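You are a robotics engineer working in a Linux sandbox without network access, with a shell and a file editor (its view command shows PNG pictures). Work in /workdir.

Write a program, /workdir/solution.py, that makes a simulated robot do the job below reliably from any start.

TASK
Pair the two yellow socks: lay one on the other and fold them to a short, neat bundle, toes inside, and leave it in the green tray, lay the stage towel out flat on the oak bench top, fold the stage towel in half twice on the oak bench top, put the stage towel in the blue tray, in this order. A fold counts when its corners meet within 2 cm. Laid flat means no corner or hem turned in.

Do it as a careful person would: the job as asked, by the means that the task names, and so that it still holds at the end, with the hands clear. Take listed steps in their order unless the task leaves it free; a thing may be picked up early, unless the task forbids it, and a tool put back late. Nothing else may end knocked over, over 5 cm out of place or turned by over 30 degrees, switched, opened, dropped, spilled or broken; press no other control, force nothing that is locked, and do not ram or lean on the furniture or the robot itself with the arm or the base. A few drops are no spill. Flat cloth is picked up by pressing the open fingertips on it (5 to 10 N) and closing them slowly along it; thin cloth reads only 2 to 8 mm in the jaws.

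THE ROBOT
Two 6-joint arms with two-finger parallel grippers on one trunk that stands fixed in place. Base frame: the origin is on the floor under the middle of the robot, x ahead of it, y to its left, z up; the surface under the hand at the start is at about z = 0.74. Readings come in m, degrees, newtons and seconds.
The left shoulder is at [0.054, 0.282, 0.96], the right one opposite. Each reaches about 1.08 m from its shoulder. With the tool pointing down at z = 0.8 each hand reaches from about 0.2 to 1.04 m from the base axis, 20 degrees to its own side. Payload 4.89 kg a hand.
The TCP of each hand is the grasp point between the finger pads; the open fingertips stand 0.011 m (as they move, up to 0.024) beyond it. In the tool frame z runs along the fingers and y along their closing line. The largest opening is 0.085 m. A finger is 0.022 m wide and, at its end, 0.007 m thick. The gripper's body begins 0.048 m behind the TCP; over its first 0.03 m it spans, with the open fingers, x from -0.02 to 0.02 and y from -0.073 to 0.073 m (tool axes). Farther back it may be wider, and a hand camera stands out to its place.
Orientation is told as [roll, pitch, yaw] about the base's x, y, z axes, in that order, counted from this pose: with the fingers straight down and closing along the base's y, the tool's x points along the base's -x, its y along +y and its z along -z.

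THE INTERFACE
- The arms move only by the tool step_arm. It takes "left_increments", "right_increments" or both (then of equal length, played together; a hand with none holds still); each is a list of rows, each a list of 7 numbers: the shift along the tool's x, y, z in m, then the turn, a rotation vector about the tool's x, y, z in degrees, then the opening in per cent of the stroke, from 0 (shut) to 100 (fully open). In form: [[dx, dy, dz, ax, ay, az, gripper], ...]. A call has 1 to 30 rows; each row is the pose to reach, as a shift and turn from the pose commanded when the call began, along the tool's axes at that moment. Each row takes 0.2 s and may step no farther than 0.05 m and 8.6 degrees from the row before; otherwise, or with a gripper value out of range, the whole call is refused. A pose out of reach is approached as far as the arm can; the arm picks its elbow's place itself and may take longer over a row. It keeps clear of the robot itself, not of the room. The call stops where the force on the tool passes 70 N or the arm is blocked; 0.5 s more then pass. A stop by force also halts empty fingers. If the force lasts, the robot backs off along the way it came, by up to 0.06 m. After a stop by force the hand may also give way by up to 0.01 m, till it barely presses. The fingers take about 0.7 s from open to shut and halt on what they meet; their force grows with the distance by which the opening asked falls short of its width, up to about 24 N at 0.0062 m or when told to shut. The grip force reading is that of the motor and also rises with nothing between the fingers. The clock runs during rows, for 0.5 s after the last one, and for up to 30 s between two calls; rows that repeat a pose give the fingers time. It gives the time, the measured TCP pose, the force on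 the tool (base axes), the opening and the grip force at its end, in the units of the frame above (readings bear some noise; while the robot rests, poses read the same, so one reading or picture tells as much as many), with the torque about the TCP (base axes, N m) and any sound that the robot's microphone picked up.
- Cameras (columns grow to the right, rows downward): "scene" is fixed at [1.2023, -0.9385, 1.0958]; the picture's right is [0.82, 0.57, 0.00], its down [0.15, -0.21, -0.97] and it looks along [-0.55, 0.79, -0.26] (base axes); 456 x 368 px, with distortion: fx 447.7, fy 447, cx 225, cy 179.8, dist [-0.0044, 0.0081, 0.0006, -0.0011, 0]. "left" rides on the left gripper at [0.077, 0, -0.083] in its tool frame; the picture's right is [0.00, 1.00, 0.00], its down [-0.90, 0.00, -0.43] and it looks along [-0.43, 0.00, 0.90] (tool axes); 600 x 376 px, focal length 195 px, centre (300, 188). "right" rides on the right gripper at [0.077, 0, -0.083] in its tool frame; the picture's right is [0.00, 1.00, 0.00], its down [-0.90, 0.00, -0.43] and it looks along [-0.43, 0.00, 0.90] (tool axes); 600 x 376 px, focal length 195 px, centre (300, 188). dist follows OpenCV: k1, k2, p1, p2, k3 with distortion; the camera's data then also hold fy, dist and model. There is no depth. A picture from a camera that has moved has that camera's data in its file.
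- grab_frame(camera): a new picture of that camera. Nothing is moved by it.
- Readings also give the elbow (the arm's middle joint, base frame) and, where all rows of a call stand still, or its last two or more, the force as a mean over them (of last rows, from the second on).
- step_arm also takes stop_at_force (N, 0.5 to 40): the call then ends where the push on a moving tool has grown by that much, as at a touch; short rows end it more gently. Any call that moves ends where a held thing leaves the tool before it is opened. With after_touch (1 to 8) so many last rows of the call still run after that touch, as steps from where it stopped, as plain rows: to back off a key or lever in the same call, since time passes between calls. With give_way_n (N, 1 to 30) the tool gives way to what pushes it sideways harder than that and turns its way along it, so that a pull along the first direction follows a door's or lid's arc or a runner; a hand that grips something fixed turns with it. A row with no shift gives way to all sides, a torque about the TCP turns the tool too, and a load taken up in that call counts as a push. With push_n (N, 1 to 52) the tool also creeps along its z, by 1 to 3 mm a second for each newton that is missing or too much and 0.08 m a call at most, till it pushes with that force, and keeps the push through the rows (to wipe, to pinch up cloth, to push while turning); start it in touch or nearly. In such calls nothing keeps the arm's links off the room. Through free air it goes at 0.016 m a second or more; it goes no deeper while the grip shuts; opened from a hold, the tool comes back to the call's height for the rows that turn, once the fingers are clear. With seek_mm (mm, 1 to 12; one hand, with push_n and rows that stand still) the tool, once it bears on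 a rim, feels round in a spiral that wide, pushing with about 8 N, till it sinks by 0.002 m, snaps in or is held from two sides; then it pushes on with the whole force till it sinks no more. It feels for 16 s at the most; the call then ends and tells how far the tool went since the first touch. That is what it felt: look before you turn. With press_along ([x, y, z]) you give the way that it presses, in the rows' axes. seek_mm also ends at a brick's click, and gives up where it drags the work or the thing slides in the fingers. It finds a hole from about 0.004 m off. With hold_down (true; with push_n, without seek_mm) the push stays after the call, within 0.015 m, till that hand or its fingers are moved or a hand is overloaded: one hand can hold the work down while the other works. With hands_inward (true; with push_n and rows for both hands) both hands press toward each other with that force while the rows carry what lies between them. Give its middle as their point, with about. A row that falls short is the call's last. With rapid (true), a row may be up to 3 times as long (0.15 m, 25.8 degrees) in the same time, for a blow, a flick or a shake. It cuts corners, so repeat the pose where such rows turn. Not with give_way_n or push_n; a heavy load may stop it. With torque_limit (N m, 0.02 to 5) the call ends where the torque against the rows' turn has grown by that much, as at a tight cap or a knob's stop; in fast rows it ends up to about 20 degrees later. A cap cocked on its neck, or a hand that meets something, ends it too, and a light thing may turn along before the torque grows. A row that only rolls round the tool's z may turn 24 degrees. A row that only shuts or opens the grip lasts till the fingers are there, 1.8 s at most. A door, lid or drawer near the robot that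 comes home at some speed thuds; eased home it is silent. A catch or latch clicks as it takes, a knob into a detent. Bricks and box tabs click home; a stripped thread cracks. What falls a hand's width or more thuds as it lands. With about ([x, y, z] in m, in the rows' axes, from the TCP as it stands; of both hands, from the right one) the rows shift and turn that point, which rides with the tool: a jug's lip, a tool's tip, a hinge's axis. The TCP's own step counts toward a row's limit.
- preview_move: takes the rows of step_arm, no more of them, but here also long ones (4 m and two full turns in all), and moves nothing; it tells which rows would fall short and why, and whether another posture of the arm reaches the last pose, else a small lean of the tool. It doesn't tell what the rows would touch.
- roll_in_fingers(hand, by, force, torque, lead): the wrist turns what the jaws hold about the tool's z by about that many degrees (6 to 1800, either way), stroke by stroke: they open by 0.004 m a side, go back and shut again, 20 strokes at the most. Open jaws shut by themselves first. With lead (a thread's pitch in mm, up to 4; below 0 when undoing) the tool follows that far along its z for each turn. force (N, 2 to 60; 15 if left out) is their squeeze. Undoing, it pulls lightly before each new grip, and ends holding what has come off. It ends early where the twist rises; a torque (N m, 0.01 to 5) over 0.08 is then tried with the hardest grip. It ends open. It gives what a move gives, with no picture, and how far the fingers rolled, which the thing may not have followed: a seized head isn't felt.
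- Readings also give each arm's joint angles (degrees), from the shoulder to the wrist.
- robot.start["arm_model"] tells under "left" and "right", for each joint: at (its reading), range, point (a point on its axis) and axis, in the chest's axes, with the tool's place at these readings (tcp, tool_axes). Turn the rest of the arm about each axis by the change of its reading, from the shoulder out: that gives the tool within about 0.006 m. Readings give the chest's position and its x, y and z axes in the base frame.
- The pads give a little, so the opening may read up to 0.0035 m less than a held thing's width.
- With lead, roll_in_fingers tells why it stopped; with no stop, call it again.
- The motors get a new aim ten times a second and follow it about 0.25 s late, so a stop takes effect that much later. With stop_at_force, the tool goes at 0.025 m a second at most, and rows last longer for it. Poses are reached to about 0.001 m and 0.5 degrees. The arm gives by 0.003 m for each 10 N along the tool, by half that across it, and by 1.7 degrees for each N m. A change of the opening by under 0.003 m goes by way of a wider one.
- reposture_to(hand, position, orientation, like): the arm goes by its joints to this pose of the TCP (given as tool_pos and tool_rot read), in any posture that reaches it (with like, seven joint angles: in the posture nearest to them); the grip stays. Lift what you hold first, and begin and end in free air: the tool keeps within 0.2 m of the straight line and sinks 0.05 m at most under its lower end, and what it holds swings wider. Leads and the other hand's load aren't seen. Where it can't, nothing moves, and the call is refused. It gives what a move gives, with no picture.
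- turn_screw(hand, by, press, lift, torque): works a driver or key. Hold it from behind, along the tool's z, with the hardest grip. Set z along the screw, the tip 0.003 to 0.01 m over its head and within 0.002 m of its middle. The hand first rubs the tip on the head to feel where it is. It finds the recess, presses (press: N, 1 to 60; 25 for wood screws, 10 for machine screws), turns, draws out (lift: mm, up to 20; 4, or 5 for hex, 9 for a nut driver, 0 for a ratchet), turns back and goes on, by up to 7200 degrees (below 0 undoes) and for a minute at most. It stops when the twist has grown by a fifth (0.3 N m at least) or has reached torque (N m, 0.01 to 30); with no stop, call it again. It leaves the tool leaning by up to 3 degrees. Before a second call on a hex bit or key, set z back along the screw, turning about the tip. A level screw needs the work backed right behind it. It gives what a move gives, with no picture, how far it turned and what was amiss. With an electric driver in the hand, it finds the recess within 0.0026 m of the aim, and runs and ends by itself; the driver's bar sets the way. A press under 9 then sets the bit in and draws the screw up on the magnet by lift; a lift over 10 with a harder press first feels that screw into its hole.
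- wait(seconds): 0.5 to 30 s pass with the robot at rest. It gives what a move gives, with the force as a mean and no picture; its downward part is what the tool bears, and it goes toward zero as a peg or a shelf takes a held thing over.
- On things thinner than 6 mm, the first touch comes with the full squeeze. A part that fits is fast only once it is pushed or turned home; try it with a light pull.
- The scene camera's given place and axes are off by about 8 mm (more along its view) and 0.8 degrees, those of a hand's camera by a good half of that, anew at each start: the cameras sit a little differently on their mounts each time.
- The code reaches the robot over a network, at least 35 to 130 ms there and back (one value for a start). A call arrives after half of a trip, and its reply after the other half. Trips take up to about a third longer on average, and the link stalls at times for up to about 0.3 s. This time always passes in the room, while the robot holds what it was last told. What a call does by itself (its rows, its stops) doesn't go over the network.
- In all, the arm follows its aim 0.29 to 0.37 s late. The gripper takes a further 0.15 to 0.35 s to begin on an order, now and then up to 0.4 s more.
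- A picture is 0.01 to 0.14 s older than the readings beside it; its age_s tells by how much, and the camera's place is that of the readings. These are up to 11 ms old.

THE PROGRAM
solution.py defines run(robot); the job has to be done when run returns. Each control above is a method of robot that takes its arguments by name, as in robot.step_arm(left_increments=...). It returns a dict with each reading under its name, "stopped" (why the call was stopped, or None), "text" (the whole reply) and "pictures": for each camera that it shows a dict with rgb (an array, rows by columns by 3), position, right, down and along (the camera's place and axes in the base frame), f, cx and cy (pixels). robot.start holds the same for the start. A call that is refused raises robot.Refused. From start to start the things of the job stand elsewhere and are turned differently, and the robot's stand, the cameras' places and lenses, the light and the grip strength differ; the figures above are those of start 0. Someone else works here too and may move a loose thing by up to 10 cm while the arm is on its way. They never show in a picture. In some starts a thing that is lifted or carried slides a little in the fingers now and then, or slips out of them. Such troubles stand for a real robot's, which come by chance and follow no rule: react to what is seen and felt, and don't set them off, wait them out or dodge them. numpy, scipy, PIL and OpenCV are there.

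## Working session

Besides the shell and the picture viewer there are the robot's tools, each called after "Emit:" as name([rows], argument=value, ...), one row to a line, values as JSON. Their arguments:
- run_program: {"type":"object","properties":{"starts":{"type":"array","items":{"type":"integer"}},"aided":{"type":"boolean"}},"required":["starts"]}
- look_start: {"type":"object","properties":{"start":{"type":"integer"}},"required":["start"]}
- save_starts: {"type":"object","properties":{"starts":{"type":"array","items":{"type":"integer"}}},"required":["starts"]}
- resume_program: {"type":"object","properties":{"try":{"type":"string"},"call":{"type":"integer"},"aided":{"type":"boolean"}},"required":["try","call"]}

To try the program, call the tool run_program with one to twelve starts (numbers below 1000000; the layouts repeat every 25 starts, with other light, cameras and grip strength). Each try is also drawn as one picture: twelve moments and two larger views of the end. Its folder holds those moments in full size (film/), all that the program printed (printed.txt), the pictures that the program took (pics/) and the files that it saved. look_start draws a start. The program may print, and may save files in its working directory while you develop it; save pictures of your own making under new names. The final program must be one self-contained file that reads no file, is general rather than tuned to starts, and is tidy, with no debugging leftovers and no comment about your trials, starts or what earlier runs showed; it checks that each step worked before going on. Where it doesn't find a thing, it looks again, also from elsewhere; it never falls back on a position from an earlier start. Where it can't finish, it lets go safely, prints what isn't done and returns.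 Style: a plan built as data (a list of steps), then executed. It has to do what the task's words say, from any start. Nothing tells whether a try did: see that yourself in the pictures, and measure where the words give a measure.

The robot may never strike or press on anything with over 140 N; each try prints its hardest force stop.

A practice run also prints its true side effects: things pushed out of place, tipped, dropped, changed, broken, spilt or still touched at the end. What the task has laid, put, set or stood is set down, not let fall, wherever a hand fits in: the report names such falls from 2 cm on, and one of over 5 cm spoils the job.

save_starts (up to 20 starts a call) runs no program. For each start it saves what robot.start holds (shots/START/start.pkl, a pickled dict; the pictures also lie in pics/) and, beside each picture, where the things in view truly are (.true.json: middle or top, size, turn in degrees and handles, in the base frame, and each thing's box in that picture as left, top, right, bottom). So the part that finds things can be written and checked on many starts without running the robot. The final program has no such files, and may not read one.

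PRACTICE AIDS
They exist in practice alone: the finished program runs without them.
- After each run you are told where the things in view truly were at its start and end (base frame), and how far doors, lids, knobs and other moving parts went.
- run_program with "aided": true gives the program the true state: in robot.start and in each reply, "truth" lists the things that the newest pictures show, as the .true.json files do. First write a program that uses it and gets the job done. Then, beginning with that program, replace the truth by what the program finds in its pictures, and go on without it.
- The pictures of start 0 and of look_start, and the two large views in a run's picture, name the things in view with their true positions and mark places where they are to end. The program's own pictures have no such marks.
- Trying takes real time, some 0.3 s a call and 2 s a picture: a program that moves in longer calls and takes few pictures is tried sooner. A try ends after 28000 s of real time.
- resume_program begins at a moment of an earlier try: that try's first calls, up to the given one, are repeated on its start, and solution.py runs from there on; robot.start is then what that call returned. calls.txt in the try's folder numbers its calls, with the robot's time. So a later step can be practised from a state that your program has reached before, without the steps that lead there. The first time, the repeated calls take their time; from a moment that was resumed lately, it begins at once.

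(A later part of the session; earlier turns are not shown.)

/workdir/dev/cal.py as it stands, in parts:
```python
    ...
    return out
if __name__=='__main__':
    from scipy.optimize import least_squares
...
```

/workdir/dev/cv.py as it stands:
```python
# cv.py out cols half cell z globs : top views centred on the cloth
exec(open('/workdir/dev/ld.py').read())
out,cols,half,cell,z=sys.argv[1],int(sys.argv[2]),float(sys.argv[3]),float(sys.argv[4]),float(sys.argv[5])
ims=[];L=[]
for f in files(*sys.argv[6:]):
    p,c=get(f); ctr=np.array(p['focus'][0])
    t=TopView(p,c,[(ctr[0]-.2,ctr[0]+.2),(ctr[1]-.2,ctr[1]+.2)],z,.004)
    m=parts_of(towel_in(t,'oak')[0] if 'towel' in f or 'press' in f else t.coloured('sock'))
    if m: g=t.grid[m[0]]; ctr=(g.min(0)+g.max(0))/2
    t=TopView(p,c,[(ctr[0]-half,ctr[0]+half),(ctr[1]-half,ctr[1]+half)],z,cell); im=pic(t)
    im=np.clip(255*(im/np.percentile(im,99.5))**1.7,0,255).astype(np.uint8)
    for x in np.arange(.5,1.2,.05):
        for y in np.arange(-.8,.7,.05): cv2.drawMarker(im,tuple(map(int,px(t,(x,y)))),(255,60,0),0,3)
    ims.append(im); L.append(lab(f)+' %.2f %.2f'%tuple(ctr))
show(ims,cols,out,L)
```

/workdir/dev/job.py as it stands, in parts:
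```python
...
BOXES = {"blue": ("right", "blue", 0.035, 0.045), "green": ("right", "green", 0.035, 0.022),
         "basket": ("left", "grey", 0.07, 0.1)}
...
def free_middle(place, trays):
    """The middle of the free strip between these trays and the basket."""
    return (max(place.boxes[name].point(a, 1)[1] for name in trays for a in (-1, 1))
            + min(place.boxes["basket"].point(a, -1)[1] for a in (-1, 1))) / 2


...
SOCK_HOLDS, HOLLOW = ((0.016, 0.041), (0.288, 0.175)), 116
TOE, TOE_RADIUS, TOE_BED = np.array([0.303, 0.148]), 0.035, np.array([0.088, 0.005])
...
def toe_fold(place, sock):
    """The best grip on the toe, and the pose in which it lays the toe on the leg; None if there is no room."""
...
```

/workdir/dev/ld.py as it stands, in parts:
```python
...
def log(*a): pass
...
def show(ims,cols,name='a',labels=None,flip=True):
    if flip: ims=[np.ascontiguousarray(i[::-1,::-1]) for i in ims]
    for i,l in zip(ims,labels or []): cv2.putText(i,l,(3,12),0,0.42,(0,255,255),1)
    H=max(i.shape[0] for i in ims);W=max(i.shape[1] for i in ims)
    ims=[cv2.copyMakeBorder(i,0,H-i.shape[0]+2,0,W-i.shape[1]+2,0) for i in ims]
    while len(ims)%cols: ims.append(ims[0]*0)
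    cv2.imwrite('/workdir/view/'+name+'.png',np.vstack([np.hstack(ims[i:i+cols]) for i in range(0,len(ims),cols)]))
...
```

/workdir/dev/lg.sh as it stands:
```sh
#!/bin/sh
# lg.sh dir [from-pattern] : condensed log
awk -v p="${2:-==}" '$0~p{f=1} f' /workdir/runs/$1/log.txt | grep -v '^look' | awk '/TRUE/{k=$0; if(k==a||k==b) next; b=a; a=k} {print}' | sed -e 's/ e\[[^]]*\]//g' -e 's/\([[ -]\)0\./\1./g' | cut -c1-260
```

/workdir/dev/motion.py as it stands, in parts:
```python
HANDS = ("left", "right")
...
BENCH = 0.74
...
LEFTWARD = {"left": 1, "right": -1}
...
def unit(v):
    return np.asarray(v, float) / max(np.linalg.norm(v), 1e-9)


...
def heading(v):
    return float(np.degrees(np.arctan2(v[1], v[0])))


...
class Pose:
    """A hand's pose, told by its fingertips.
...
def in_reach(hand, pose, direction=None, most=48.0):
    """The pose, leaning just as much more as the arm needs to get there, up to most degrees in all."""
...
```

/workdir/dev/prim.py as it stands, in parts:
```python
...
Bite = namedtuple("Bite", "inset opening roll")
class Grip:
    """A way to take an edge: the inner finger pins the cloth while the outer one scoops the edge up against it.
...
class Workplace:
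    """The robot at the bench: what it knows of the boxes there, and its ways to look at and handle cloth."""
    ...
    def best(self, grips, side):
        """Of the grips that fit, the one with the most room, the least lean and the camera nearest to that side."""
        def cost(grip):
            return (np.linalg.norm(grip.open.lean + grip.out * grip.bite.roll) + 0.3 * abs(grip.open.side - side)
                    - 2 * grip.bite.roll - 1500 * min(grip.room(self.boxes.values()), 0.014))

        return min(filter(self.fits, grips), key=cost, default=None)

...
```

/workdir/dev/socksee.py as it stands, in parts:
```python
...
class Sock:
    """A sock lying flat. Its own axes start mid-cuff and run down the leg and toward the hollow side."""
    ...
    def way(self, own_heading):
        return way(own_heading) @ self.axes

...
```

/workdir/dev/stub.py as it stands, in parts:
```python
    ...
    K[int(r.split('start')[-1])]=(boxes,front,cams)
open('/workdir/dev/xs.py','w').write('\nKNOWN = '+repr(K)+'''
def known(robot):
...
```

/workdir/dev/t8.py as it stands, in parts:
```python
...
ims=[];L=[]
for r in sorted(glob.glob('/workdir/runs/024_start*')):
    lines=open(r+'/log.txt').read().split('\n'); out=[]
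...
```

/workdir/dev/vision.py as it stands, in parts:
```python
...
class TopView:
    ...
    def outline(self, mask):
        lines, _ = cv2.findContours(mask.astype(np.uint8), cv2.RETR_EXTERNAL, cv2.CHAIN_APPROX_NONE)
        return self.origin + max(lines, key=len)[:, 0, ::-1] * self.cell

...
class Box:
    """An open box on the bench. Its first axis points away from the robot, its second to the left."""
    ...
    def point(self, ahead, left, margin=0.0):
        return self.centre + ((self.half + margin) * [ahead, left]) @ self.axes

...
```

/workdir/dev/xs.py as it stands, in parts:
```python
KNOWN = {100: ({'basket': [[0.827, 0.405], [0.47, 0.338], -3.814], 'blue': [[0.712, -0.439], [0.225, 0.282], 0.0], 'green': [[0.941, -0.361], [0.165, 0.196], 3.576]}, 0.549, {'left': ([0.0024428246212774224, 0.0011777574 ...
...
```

```bash
cd /workdir/dev; for s in 114 117 122; do ./lg.sh 030_start$s '== stack' | grep -v TRUE | head -22 | cut -c1-330; grep -m2 NOTE ../runs/030_start$s/log.txt; done; ./lg.sh 030_start119 '== fold_toes' | grep -v TRUE | head -40 | cut -c1-220
```

```text
== stack_socks
[15.4 +6] n8   l: [.55, .321, 1.05] s180 l[.0, .0] F[.3, .0, .4] gap .1 r: [.773, -.111, 1.18] s180 l[4.0, 2.0] F[-.3, -.2, -.4] gap .0
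find socks [.81, -.099] .54 area .067 cut .0
socks [[[.679, .121], 254.202, 1, .001], [[.956, .125], 278.0, -1, .002]] 1.976
[19.5 +7] n14   l: [.712, .094, .88] s280 l[-6.0, -1.0] F[.4, .5, -.1] gap 35.2 r: [.767, -.204, .88] s100 l[-6.0, -1.0] F[-1.0, .6, -.4] gap 35.5
confirm .041 .013
[21.3 +7] n5   l: [.712, .094, .745] s280 l[-6.0, -1.0] F[-.2, -.2, .5] gap 35.2 r: [.767, -.204, .745] s100 l[-6.0, -1.0] F[-.6, -.1, .4] gap 35.5
[24.3 +23] n11 {'push_n': 7.0}  l: [.7, .092, .745] s280 l[-6.0, -1.0] F[1.4, .4, 8.6] gap 2.0 r: [.755, -.206, .745] s100 l[-6.0, -1.0] F[.6, 1.6, 5.2] gap 2.0
[25.4 +9] n2   l: [.7, .092, .757] s280 l[-6.0, -1.0] F[-.4, .3, -.4] gap 2.0 r: [.755, -.206, .757] s100 l[-6.0, -1.0] F[.6, -.2, -.2] gap 2.0
[31.4 +46] n28   l: [1.088, .048, .92] s252 l[45.0, -16.0] F[.1, .2, -.3] gap 2.0 r: [.994, -.24, .92] s72 l[13.0, 3.0] F[.9, -.2, -1.2] gap 2.0
   NOTE ['left hand out of reach, approached as far as the arm can: row 26 (row 26: joint 3 at its end (1 is at the shoulder); short by .007 m and 1.0 degrees)']
TROUBLE lay one sock on the other out of reach
VERDICT lay one sock on the other None
[35.9 +35] n17   l: [.894, .045, .76] s253 l[44.0, -16.0] F[-.1, .2, -1.0] gap 2.0 r: [.806, -.243, .76] s72 l[13.0, 3.0] F[-.3, .2, -.8] gap 2.0
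[38.0 +12] n7   l: [.894, .047, .86] s253 l[44.0, -16.0] F[.8, .7, -.1] gap 30.6 r: [.806, -.243, .86] s72 l[13.0, 3.0] F[.1, .1, -.2] gap 29.9
== stack_socks
[41.8 +6] n15   l: [.55, .321, 1.05] s180 l[.0, .0] F[-.6, .8, -.3] gap .0 r: [.773, -.111, 1.18] s180 l[4.0, 2.0] F[-.1, 1.0, .2] gap .0
find socks [.81, -.099] .54 area .065 cut .0
socks [[[.908, .076], 225.328, 1, .003], [[.956, .124], 277.897, -1, .002]] 1.917
TROUBLE lay one sock on the other no room to take the sock
VERDICT lay one sock on the other None
[44.7 +5] n5   l: [.551, .322, 1.05] s180 l[.0, -.0] F[.6, .0, -.1] gap 30.1 r: [.773, -.11, 1.181] s180 l[4.0, 2.0] F[.5, -.5, .1] gap 29.9
   NOTE ['left hand out of reach, approached as far as the arm can: row 26 (row 26: joint 3 at its end (1 is at the shoulder); short by 0.007 m and 1.0 degrees)']
== stack_socks
[14.5 +6] n8   l: [.55, .373, 1.05] s180 l[.0, .0] F[-.1, -.1, .4] gap .0 r: [.756, -.07, 1.18] s180 l[4.0, 2.0] F[.8, .3, .9] gap .2
find socks [.81, -.047] .54 area .066 cut .075
socks [[[.71, .086], 291.656, -1, .001], [[.966, .121], 277.04, -1, .002]] 1.929
[18.4 +7] n13   l: [.681, .056, .88] s266 l[6.0, -.0] F[.1, .0, -.1] gap 35.4 r: [.656, -.247, .88] s86 l[6.0, -.0] F[-.3, -.4, .6] gap 35.2
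confirm .024 .013
[20.1 +9] n5   l: [.681, .056, .745] s266 l[6.0, -.0] F[.0, 1.5, 1.2] gap 35.4 r: [.656, -.247, .745] s86 l[6.0, -.0] F[.5, .1, .1] gap 35.2
[23.0 +28] n11 {'push_n': 7.0}  l: [.693, .055, .745] s266 l[6.0, -.0] F[-1.1, .9, 7.5] gap 2.4 r: [.669, -.248, .745] s86 l[6.0, -.0] F[-1.2, -1.1, 5.7] gap 2.5
[24.1 +9] n2   l: [.693, .055, .757] s266 l[6.0, -.0] F[.8, .0, .4] gap 2.4 r: [.669, -.248, .757] s86 l[6.0, -.0] F[.4, -.7, .8] gap 2.5
[28.4 +33] n20   l: [1.097, .042, .92] s251 l[45.0, -16.0] F[-.6, -.1, .5] gap 2.4 r: [.998, -.245, .92] s71 l[14.0, 3.0] F[.5, -.1, -.2] gap 2.5
   NOTE ['left hand out of reach, approached as far as the arm can: row 18 (row 18: joint 3 at its end (1 is at the shoulder); short by .022 m and 1.0 degrees)']
TROUBLE lay one sock on the other out of reach
VERDICT lay one sock on the other None
[32.7 +27] n17   l: [.892, .095, .76] s252 l[45.0, -17.0] F[-.8, -.4, .4] gap 2.4 r: [.808, -.189, .76] s71 l[14.0, 3.0] F[-.7, .0, .3] gap 2.5
[34.8 +12] n7   l: [.89, .097, .86] s252 l[45.0, -17.0] F[.1, -.1, -.4] gap 29.5 r: [.807, -.188, .86] s71 l[14.0, 3.0] F[-.4, -.4, -.2] gap 30.4
== stack_socks
[38.5 +4] n15   l: [.55, .373, 1.05] s180 l[.0, .0] F[-.3, .6, .0] gap .2 r: [.756, -.07, 1.18] s180 l[4.0, 2.0] F[-1.2, .3, .9] gap .1
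find socks [.81, -.047] .54 area .061 cut .078
socks [[[.965, .121], 277.082, -1, .002]] 1.774
TROUBLE lay one sock on the other the socks do not lie flat
VERDICT lay one sock on the other None
[41.1 +5] n5   l: [.549, .371, 1.049] s180 l[.0, -.0] F[-.2, -.5, -.1] gap 29.8 r: [.756, -.067, 1.18] s180 l[4.0, 2.0] F[1.1, .8, -.4] gap 30.1
   NOTE ['left hand out of reach, approached as far as the arm can: row 18 (row 18: joint 3 at its end (1 is at the shoulder); short by 0.022 m and 1.0 degrees)']
== stack_socks
[14.5 +5] n8   l: [.55, .362, 1.05] s180 l[.0, .0] F[.9, .1, .1] gap .1 r: [.765, -.075, 1.18] s180 l[5.0, 2.0] F[.9, 1.3, -.5] gap .3
find socks [.81, -.058] .54 area .067 cut .0
socks [[[.67, .1], 258.679, 1, .001], [[.964, .106], 277.046, -1, .002]] 1.96
[18.6 +7] n14   l: [.705, .076, .88] s285 l[-6.0, -2.0] F[-.6, -.1, .1] gap 35.1 r: [.783, -.217, .88] s105 l[-6.0, -2.0] F[.0, 1.0, 1.1] gap 35.6
confirm .024 .013
[20.3 +7] n5   l: [.705, .076, .745] s285 l[-6.0, -2.0] F[.0, .7, .2] gap 35.1 r: [.783, -.217, .745] s105 l[-6.0, -2.0] F[-.8, .4, .1] gap 35.6
[23.1 +23] n11 {'push_n': 7.0}  l: [.693, .073, .745] s285 l[-6.0, -2.0] F[.7, -1.0, 6.7] gap 2.3 r: [.771, -.22, .745] s105 l[-6.0, -2.0] F[.2, .6, 6.1] gap 2.3
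[24.1 +10] n2   l: [.693, .073, .757] s285 l[-6.0, -2.0] F[-.1, -.4, .0] gap 2.3 r: [.771, -.22, .757] s105 l[-6.0, -2.0] F[-.7, -.2, .0] gap 2.3
[30.5 +49] n29   l: [1.095, .026, .92] s251 l[45.0, -17.0] F[.3, .7, .5] gap 2.3 r: [.996, -.26, .92] s71 l[13.0, 2.0] F[1.2, 1.1, -.6] gap 2.3
   NOTE ['left hand out of reach, approached as far as the arm can: row 27 (row 27: joint 3 at its end (1 is at the shoulder); short by .021 m and 1.0 degrees)']
TROUBLE lay one sock on the other out of reach
VERDICT lay one sock on the other None
[34.9 +36] n17   l: [.89, .087, .76] s252 l[45.0, -17.0] F[1.3, -.1, 1.0] gap 2.3 r: [.81, -.202, .76] s71 l[13.0, 2.0] F[.4, -.1, -.6] gap 2.3
[37.0 +12] n7   l: [.891, .085, .86] s252 l[45.0, -17.0] F[.3, 1.2, -.5] gap 29.7 r: [.812, -.203, .86] s71 l[13.0, 2.0] F[.0, .7, .1] gap 29.4
== stack_socks
[40.9 +6] n16   l: [.55, .362, 1.05] s180 l[.0, .0] F[-.4, .1, .4] gap .0 r: [.765, -.075, 1.18] s180 l[5.0, 2.0] F[.1, .2, -.6] gap .1
find socks [.81, -.058] .54 area .065 cut .0
socks [[[.904, .115], 227.167, 1, .003], [[.964, .105], 276.912, -1, .002]] 1.902
TROUBLE lay one sock on the other no room to take the sock
VERDICT lay one sock on the other None
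[44.1 +5] n5   l: [.549, .362, 1.051] s180 l[.0, .0] F[1.1, -.1, .3] gap 30.3 r: [.764, -.074, 1.18] s180 l[5.0, 2.0] F[.0, .1, -.1] gap 30.4
   NOTE ['left hand out of reach, approached as far as the arm can: row 27 (row 27: joint 3 at its end (1 is at the shoulder); short by 0.021 m and 1.0 degrees)']
== fold_toes
[52.5 +6] n10   l: [.55, .404, 1.05] s180 l[.0, .0] F[-.3, .1, .4] gap .0 r: [.848, .174, .86] s214 l[18.0, 8.0] F[.3, 1.0, .3] gap 55.7
confirm .013 .013
[54.1 +7] n4   r: [.848, .174, .745] s214 l[16.0, 6.0] F[.1, -.9, 1.0] gap 55.7
[57.0 +33] n11 {'push_n': 7.0}  r: [.859, .158, .745] s214 l[16.0, 6.0] F[-1.0, 1.4, 7.8] gap 4.4
[58.0 +18] n2   r: [.859, .158, .757] s214 l[16.0, 6.0] F[1.3, -.1, .0] gap 4.4
[61.5 +80] n14   r: [.962, -.085, .756] s192 l[10.0, 4.0] F[-.1, .4, .1] gap 4.4
[64.1 +25] n10   r: [.97, -.13, .825] s191 l[10.0, 4.0] F[.3, -.9, -.1] gap 20.4
[66.1 +3] n6   l: [.55, .404, 1.05] s180 l[.0, .0] F[-.3, -.5, -1.0] gap .0 r: [.917, -.05, .96] s180 l[11.0, 5.0] F[-1.0, -.2, -.9] gap .0
find socks [.946, -.026] .32 area .022 cut .0
pair [-.002, .004] [.0, -.044] [.242, .079] .022
VERDICT fold the toes in good
== fold_heels
pair [.0, -.0] [.0, -.044] [.242, .079] .022
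[69.9 +6] n15   l: [.98, .044, .86] s189 l[18.0, -10.0] F[.2, .5, .2] gap 59.8 r: [.55, -.436, 1.05] s180 l[.0, .0] F[.0, .0, -.4] gap .0
confirm .021 .013
[71.3 +7] n4   l: [.98, .044, .747] s189 l[16.0, -10.0] F[.3, .4, .7] gap 59.8
[74.2 +35] n11 {'push_n': 7.0}  l: [.983, .023, .747] s189 l[18.0, -10.0] F[-.5, 1.1, 7.8] gap 6.8
[75.2 +32] n2   l: [.983, .023, .759] s189 l[18.0, -11.0] F[-.8, .3, -.8] gap 6.5
[77.3 +28] n7   l: [1.007, .146, .757] s189 l[18.0, -10.0] F[.1, .3, -.4] gap 6.5
[80.1 +34] n10   l: [.975, -.013, .768] s164 l[21.0, -10.0] F[.1, .7, -.6] gap 6.5
[82.8 +44] n10   l: [.963, -.056, .838] s164 l[24.0, -12.0] F[.2, .6, .5] gap 28.6
[85.3 +6] n5   l: [.959, .049, .92] s180 l[17.0, -7.0] F[.2, .4, .5] gap .1 r: [.55, -.436, 1.05] s180 l[.0, .0] F[.2, -.4, -.8] gap .0
find socks [.982, .026] .28 area .013 cut .0
pair [.1, .011] [.0, -.06] [.135, .075] .013
VERDICT fold the socks to a bundle good
== stow_bundle
pair [.0, -.0] [.0, -.06] [.135, .075] .013
TROUBLE put the bundle in the green tray no way to take the bundle
VERDICT put the bundle in the green tray None
[88.4 +4] n5   l: [.959, .049, .92] s180 l[17.0, -7.0] F[.2, .2, -.6] gap 30.0 r: [.55, -.436, 1.05] s180 l[.0, .0] F[-.4, .2, -.2] gap 30.1
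== stow_bundle
[90.1 +3] n2   l: [.942, .031, .92] s180 l[15.0, -7.0] F[-1.1, -.2, .0] gap .3 r: [.55, -.436, 1.05] s180 l[.0, .0] F[-.7, .7, -.5] gap .0
find socks [.964, .007] .28 area .013 cut .0
pair [-.001, -.0] [.0, -.06] [.135, .075] .013
TROUBLE put the bundle in the green tray no way to take the bundle
VERDICT put the bundle in the green tray None
[92.6 +4] n5   l: [.942, .031, .92] s180 l[15.0, -7.0] F[.8, .3, .0] gap 30.1 r: [.55, -.436, 1.05] s180 l[.0, .0] F[-1.0, .2, -.2] gap 30.1
== stow_bundle
[93.6 +1] n2   l: [.942, .032, .92] s180 l[15.0, -7.0] F[-.7, .2, -.2] gap .0 r: [.55, -.436, 1.05] s180 l[.0, .0] F[.3, -.6, .5] gap .1
```

```bash
cd /workdir/dev; python3 cv.py a 4 .16 .001 .758 '030_start*:stow_towel'; python3 cv.py b 4 .14 .0009 .752 '030_start*:press_second'; python3 - <<'P'
import cv2,numpy as np
a,b=cv2.imread('/workdir/view/a.png'),cv2.imread('/workdir/view/b.png')
cv2.imwrite('/workdir/view/a.png',np.vstack([cv2.copyMakeBorder(b,0,0,0,a.shape[1]-b.shape[1],0),a]))
P
```

```text
(no output)
```

View /workdir/view/a.png

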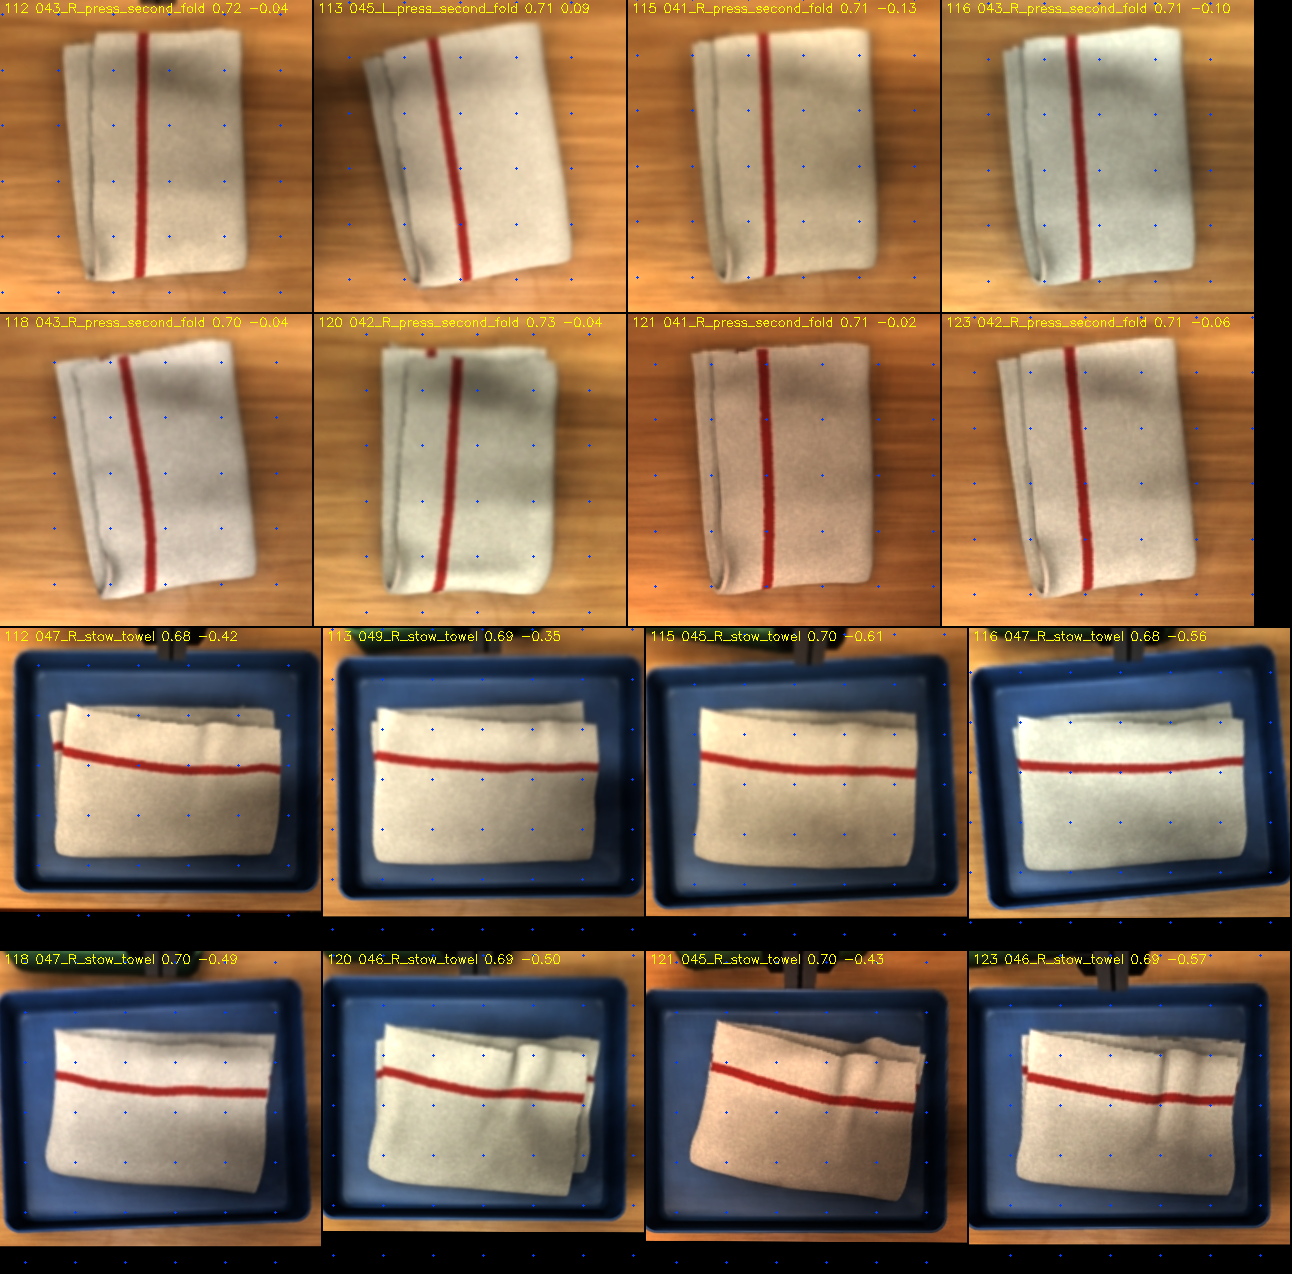

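```bash
cd /workdir/dev; for s in 112 113 115 116 118 120 121 123; do echo $s; awk '/== halve/{f=1} /== stow_towel/{f=0} f' ../runs/030_start$s/log.txt | grep -E '^tabs|^RESULT|^==|TRUE' | awk '/TRUE/{last=$0; if(/held|released/)print; next} /^==/{if(last)print last} {print}' | sed -e 's/\([[ -]\)0\./\1./g' -e 's/TRUE\( [a-z]*\) *\[[^]]*\]/T\1/' | grep -v 'T  *\[\[.*top .8' | cut -c1-190; done | head -90
```

```text
112
== halve_towel
tabs {'left': .016, 'right': .019}
tabs {'left': .018, 'right': .019}
   T held [[.623, -.227, .744], [.839, -.223, .747], [.842, .072, .749], [.626, .072, .743]] top .774 sides [.216, .295, .216, .299]
   T released [[.623, -.227, .744], [.839, -.224, .746], [.842, .072, .746], [.626, .072, .743]] top .756 sides [.216, .296, .216, .299]
RESULT 1 {'left': [.018, .006, -.002], 'right': [.019, .007, -.002]}
   T  [[.623, -.227, .744], [.839, -.224, .746], [.842, .072, .746], [.626, .072, .743]] top .756 sides [.216, .296, .216, .299]
== press_first_fold
   T  [[.622, -.227, .744], [.839, -.224, .746], [.842, .072, .746], [.625, .072, .743]] top .754 sides [.217, .296, .217, .299]
== quarter_towel
tabs {'left': .031, 'right': .019}
tabs {'left': .035, 'right': .023}
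   T held [[.615, -.11, .748], [.833, -.102, .751], [.827, .046, .744], [.61, .03, .744]] top .786 sides [.218, .148, .218, .14]
   T released [[.616, -.111, .748], [.833, -.103, .749], [.819, .053, .755], [.61, .03, .743]] top .777 sides [.217, .157, .21, .141]
RESULT 2 {'left': [.035, -.02, .004], 'right': [.023, .011, .01]}
   T  [[.616, -.111, .748], [.833, -.103, .749], [.819, .053, .755], [.61, .03, .743]] top .777 sides [.217, .157, .21, .141]
== press_second_fold
113
== halve_towel
tabs {'left': .032, 'right': .018}
tabs {'left': .035, 'right': .014}
   T held [[.638, -.111, .75], [.849, -.087, .748], [.811, .208, .746], [.603, .185, .743]] top .771 sides [.212, .297, .209, .298]
   T released [[.638, -.111, .749], [.849, -.086, .75], [.812, .208, .745], [.603, .185, .743]] top .762 sides [.212, .296, .21, .298]
RESULT 1 {'left': [.035, -.01, .004], 'right': [.014, -.004, -.004]}
   T  [[.638, -.111, .749], [.849, -.086, .75], [.812, .208, .745], [.603, .185, .743]] top .762 sides [.212, .296, .21, .298]
== press_first_fold
   T  [[.638, -.112, .746], [.849, -.086, .749], [.812, .208, .745], [.602, .184, .743]] top .762 sides [.213, .296, .211, .298]
== quarter_towel
tabs {'left': .034, 'right': .014}
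tabs {'left': .036, 'right': .018}
   T held [[.616, .005, .756], [.831, .043, .761], [.801, .18, .743], [.59, .141, .745]] top .787 sides [.218, .14, .215, .138]
   T released [[.617, .002, .751], [.831, .038, .756], [.793, .194, .754], [.59, .141, .743]] top .778 sides [.217, .161, .21, .142]
RESULT 2 {'left': [.036, -.012, .0], 'right': [.018, .009, .008]}
   T  [[.617, .002, .751], [.831, .038, .756], [.793, .194, .754], [.59, .141, .743]] top .778 sides [.217, .161, .21, .142]
== press_second_fold
115
== halve_towel
tabs {'left': .034, 'right': .015}
tabs {'left': .034, 'right': .018}
   T held [[.618, -.326, .744], [.831, -.33, .752], [.833, -.034, .743], [.616, -.03, .743]] top .777 sides [.213, .296, .217, .296]
   T released [[.618, -.326, .744], [.831, -.331, .749], [.833, -.034, .743], [.616, -.03, .743]] top .76 sides [.213, .297, .217, .296]
RESULT 1 {'left': [.034, -.002, .004], 'right': [.018, .005, -.002]}
   T  [[.618, -.326, .744], [.831, -.331, .749], [.833, -.034, .743], [.616, -.03, .743]] top .76 sides [.213, .297, .217, .296]
== press_first_fold
   T  [[.617, -.326, .744], [.831, -.331, .749], [.833, -.034, .743], [.616, -.03, .743]] top .76 sides [.214, .297, .217, .296]
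== quarter_towel
tabs {'left': .037, 'right': .016}
tabs {'left': .039, 'right': .02}
   T held [[.608, -.212, .75], [.825, -.202, .756], [.815, -.058, .743], [.597, -.072, .745]] top .787 sides [.217, .144, .218, .14]
   T released [[.608, -.212, .75], [.825, -.203, .755], [.809, -.045, .757], [.597, -.072, .743]] top .781 sides [.217, .159, .214, .14]
RESULT 2 {'left': [.039, -.004, -.024], 'right': [.02, .01, .007]}
   T  [[.608, -.212, .75], [.825, -.203, .755], [.809, -.045, .757], [.597, -.072, .743]] top .781 sides [.217, .159, .214, .14]
== press_second_fold
116
== halve_towel
tabs {'left': .031, 'right': .014}
tabs {'left': .032, 'right': .014}
   T held [[.625, -.302, .744], [.841, -.298, .745], [.831, .0, .743], [.615, -.005, .743]] top .772 sides [.216, .298, .216, .297]
   T released [[.625, -.302, .744], [.841, -.297, .749], [.832, -.001, .743], [.615, -.005, .743]] top .761 sides [.216, .296, .217, .297]
RESULT 1 {'left': [.032, -.002, -.0], 'right': [.014, -.008, -.002]}
   T  [[.625, -.302, .744], [.841, -.297, .749], [.832, -.001, .743], [.615, -.005, .743]] top .761 sides [.216, .296, .217, .297]
== press_first_fold
   T  [[.624, -.303, .745], [.841, -.297, .749], [.832, -.001, .743], [.615, -.005, .743]] top .761 sides [.217, .296, .217, .298]
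== quarter_towel
tabs {'left': .032, 'right': .014}
tabs {'left': .035, 'right': .017}
   T held [[.614, -.18, .759], [.832, -.166, .761], [.819, -.025, .743], [.6, -.045, .743]] top .788 sides [.218, .142, .22, .136]
   T released [[.614, -.182, .757], [.832, -.167, .76], [.808, -.009, .755], [.6, -.045, .743]] top .779 sides [.219, .16, .211, .138]
RESULT 2 {'left': [.035, -.01, -.013], 'right': [.017, .012, .006]}
   T  [[.614, -.182, .757], [.832, -.167, .76], [.808, -.009, .755], [.6, -.045, .743]] top .779 sides [.219, .16, .211, .138]
== press_second_fold
118
== halve_towel
tabs {'left': .033, 'right': .014}
tabs {'left': .033, 'right': .017}
   T held [[.634, -.241, .75], [.844, -.226, .748], [.818, .071, .743], [.606, .057, .746]] top .776 sides [.211, .298, .212, .299]
   T released [[.636, -.241, .753], [.844, -.226, .747], [.818, .071, .743], [.606, .056, .745]] top .761 sides [.209, .298, .213, .299]
RESULT 1 {'left': [.033, -.004, .004], 'right': [.017, -.004, -.004]}
   T  [[.636, -.241, .753], [.844, -.226, .747], [.818, .071, .743], [.606, .056, .745]] top .761 sides [.209, .298, .213, .299]
== press_first_fold
   T  [[.635, -.241, .748], [.844, -.226, .747], [.818, .071, .743], [.605, .056, .743]] top .761 sides [.21, .298, .214, .299]
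== quarter_towel
tabs {'left': .035, 'right': .014}
tabs {'left': .035, 'right': .019}
   T held [[.606, -.123, .752], [.822, -.104, .752], [.803, .042, .743], [.589, .011, .744]] top .786 sides [.217, .147, .216, .135]
   T released [[.607, -.125, .752], [.823, -.103, .752], [.797, .053, .757], [.588, .012, .744]] top .778 sides [.217, .158, .213, .138]
RESULT 2 {'left': [.035, .0, .003], 'right': [.019, .004, .012]}
   T  [[.607, -.125, .752], [.823, -.103, .752], [.797, .053, .757], [.588, .012, .744]] top .778 sides [.217, .158, .213, .138]
== press_second_fold
```

```bash
cd /workdir/dev; python3 cv.py a 4 .17 .001 .747 '030_start*:press_first'; python3 cv.py b 4 .14 .00085 .755 '030_start*:quarter_towel'; python3 - <<'P'
import cv2,numpy as np
a,b=cv2.imread('/workdir/view/a.png'),cv2.imread('/workdir/view/b.png')
cv2.imwrite('/workdir/view/a.png',np.vstack([a,cv2.copyMakeBorder(b,0,0,0,a.shape[1]-b.shape[1],0)]))
P
```

```text
(no output)
```

View /workdir/view/a.png

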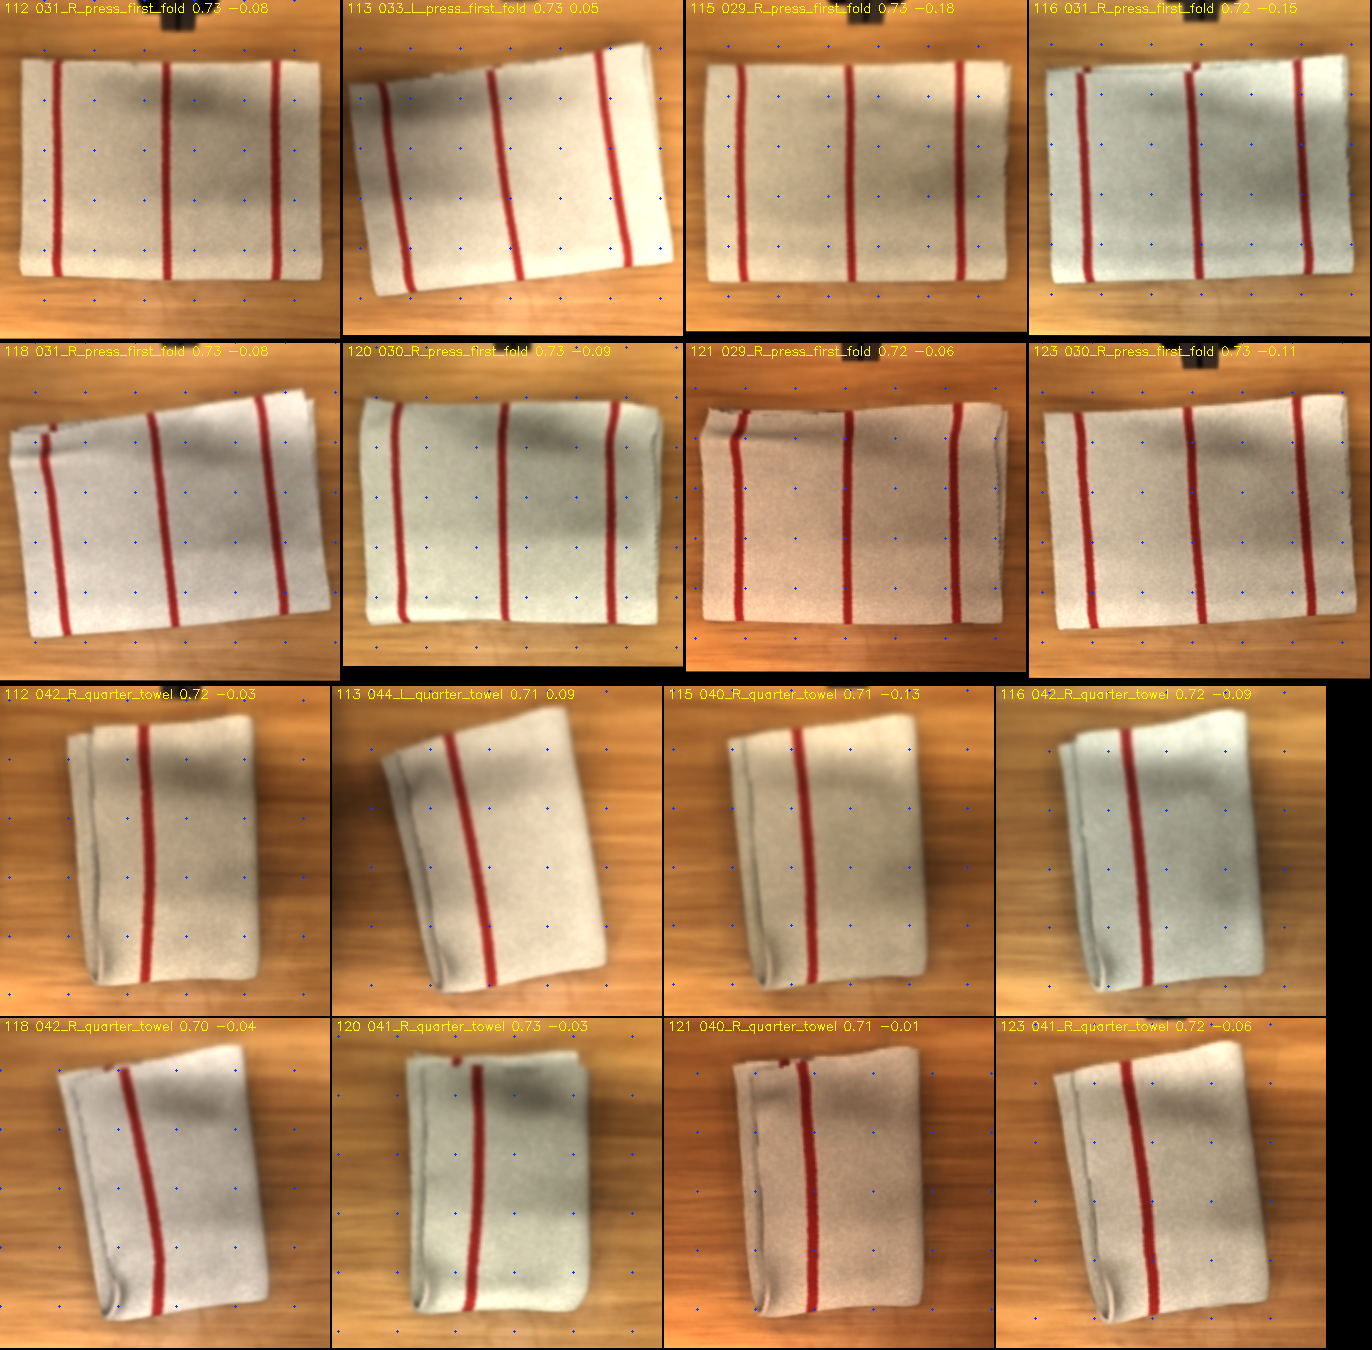

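```bash
cd /workdir/dev; python3 stub.py '024_start*' '030_start*'; cat > t10.py <<'E'
exec(open('/workdir/dev/ld.py').read())
exec(open('/workdir/dev/xs.py').read())
import ast
def fake(n):
    place=Workplace.__new__(Workplace); place.boxes={}
    boxes,place.front,cams=KNOWN[n]
    for k,(c,s,a) in boxes.items():
        A=np.array([way(a),way(a+90)])
        place.boxes[k]=Box([c+(np.array(s)/2*q)@A for q in ((1,1),(1,-1),(-1,-1),(-1,1))],BOXES[k][2])
    place.middle=free_middle(place,("blue","green")); return place
def socks_of(r):
    s=[l for l in open(r+'/log.txt') if l.startswith('socks')][0]
    return [Sock(*S[:3]) for S in ast.literal_eval(s[6:s.rindex(']')+1])]
RUNS=sorted(glob.glob('/workdir/runs/024_start*')+glob.glob('/workdir/runs/030_start*'))
if __name__=='__main__':
  ims=[];L=[]
  for r in RUNS:
    n=int(r[-3:]); place=fake(n); S=socks_of(r); line=f'{n} '
    for upper,lower in (S,S[::-1]):
        holds = dict(zip(HANDS, sorted(SOCK_HOLDS, key=lambda own: -upper.point(own)[1])))
        grips = [place.best((Grip(hand, upper.point(own) + shift * unit(upper.point((0.15, 0.1)) - upper.point(own)),
                              upper.way(HOLLOW), Bite(0.02, 0.035, 6 - 100 * shift), flip)
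                         for flip, shift in product((1, -1), (0.0, 0.012))), 180 + 90 * LEFTWARD[hand]) for hand, own in holds.items()]
        out=lower.way(HOLLOW)
        leans=[np.linalg.norm(in_reach(h,Pose(lower.point(own)-out*(.03+b),BENCH+z,180+90*LEFTWARD[h]),most=80).lean) for h,own in holds.items() for b,z in ((.15,.18),(0,.009))]
        tf=toe_fold(place,lower)
        g=place.best((Grip("right", lower.point((.13,0)), lower.way(0), Bite(0.045, 0.065, roll), flip) for roll, flip in product((12, 6), (1, -1))), 180)
        line+=f"| grips {[None if g is None else round(np.linalg.norm(g.open.lean)) for g in grips]} out {heading(out):4.0f} lean {np.round(leans).astype(int).tolist()} toe {tf and (tf[0].hand[0],round(np.linalg.norm(tf[0].open.lean)))} bundle {g and round(np.linalg.norm(g.open.lean))} ".ljust(85)
    print(line)
    im=np.full((130,280,3),60,np.uint8); P=lambda p:np.int32(np.c_[(.6-np.atleast_2d(p)[:,1])*200,(1.15-np.atleast_2d(p)[:,0])*200])
    for b in place.boxes.values(): cv2.polylines(im,[P([b.point(*q) for q in ((1,1),(1,-1),(-1,-1),(-1,1))])],True,(200,200,200),1)
    for s in S: cv2.fillPoly(im,[P(s.outline())],(0,200,230)); cv2.circle(im,tuple(map(int,P(s.point(TOE))[0])),4,(0,0,255),-1)
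    ims.append(im);L.append(str(n))
  show(ims,5,'a',L,flip=False)
E
python3 t10.py
```

```text
100 | grips [6, 6] out  -18 lean [0, 8, 0, 0] toe None bundle 12                         | grips [None, 6] out -165 lean [0, 0, 0, 0] toe ('l', 8) bundle 12                  
101 | grips [6, 6] out   19 lean [0, 0, 0, 6] toe ('r', 15) bundle 12                    | grips [5, None] out   10 lean [0, 0, 0, 0] toe None bundle 12                      
102 | grips [6, 6] out    7 lean [0, 6, 0, 0] toe ('r', 8) bundle 12                     | grips [36, None] out  168 lean [4, 0, 0, 0] toe ('l', 8) bundle 12                 
103 | grips [6, 6] out   18 lean [0, 0, 0, 8] toe ('r', 17) bundle 12                    | grips [6, None] out  166 lean [0, 0, 0, 0] toe ('l', 8) bundle 12                  
104 | grips [6, 6] out  -17 lean [0, 13, 0, 0] toe ('l', 19) bundle 12                   | grips [None, 6] out -162 lean [0, 0, 0, 0] toe ('l', 8) bundle 12                  
105 | grips [6, 6] out -165 lean [26, 0, 38, 0] toe ('r', 9) bundle 20                   | grips [6, 6] out  -14 lean [0, 0, 0, 0] toe None bundle 12                         
106 | grips [6, 6] out -171 lean [28, 0, 33, 0] toe None bundle 21                       | grips [6, 6] out  -13 lean [0, 0, 0, 0] toe ('l', 4) bundle 12                     
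107 | grips [6, 6] out -176 lean [48, 8, 26, 0] toe ('r', 8) bundle 14                   | grips [6, 6] out   -5 lean [0, 0, 0, 0] toe None bundle 12                         
108 | grips [6, 6] out  170 lean [37, 0, 26, 0] toe ('l', 17) bundle 38                  | grips [6, 6] out  177 lean [0, 0, 0, 0] toe ('l', 8) bundle 12                     
109 | grips [6, 6] out   14 lean [0, 0, 0, 1] toe ('r', 10) bundle 12                    | grips [14, None] out   19 lean [0, 0, 0, 0] toe ('r', 8) bundle 12                 
110 | grips [6, 6] out  -14 lean [0, 11, 0, 0] toe ('l', 14) bundle 12                   | grips [None, 6] out -172 lean [0, 0, 0, 0] toe None bundle 12                      
111 | grips [6, 6] out   -6 lean [0, 7, 0, 0] toe None bundle 12                         | grips [None, 10] out  -15 lean [0, 0, 0, 0] toe ('r', 4) bundle 12                 
112 | grips [6, 6] out  -17 lean [0, 14, 0, 0] toe None bundle 12                        | grips [None, 6] out -166 lean [0, 0, 0, 0] toe None bundle 12                      
113 | grips [6, 6] out   13 lean [0, 0, 0, 10] toe ('r', 15) bundle 12                   | grips [6, None] out  168 lean [0, 0, 0, 0] toe ('l', 8) bundle 12                  
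114 | grips [6, 6] out  162 lean [57, 7, 14, 0] toe ('r', 8) bundle 23                   | grips [6, 6] out   10 lean [0, 0, 0, 0] toe ('r', 8) bundle 12                     
115 | grips [6, 6] out -169 lean [37, 3, 30, 0] toe ('r', 4) bundle 15                   | grips [6, 6] out -164 lean [0, 0, 0, 0] toe ('r', 8) bundle 12                     
116 | grips [6, 6] out  -15 lean [0, 19, 0, 0] toe None bundle 12                        | grips [None, 6] out  -12 lean [0, 0, 0, 0] toe ('r', 8) bundle 12                  
117 | grips [6, 6] out  161 lean [80, 9, 14, 0] toe ('r', 8) bundle 25                   | grips [6, 6] out  176 lean [0, 0, 0, 0] toe ('r', 8) bundle 12                     
118 | grips [6, 6] out  -12 lean [0, 10, 0, 0] toe None bundle 12                        | grips [None, 6] out -169 lean [0, 0, 0, 0] toe ('l', 4) bundle 12                  
119 | grips [6, 6] out -164 lean [17, 0, 48, 3] toe ('r', 17) bundle 32                  | grips [6, 6] out   -7 lean [0, 0, 0, 0] toe ('l', 8) bundle 12                     
120 | grips [5, 6] out   14 lean [0, 0, 0, 2] toe ('r', 11) bundle 12                    | grips [13, None] out  165 lean [2, 0, 0, 0] toe ('l', 8) bundle 12                 
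121 | grips [6, 6] out  172 lean [45, 2, 23, 0] toe ('r', 8) bundle 25                   | grips [6, 6] out  176 lean [0, 0, 0, 0] toe None bundle 12                         
122 | grips [6, 6] out  161 lean [80, 10, 13, 0] toe ('r', 8) bundle 23                  | grips [6, 6] out   15 lean [0, 0, 0, 0] toe ('r', 8) bundle 12                     
123 | grips [6, 6] out  -15 lean [0, 15, 0, 0] toe ('l', 18) bundle 12                   | grips [None, 6] out  -13 lean [0, 0, 0, 0] toe ('l', 8) bundle 12                  
```

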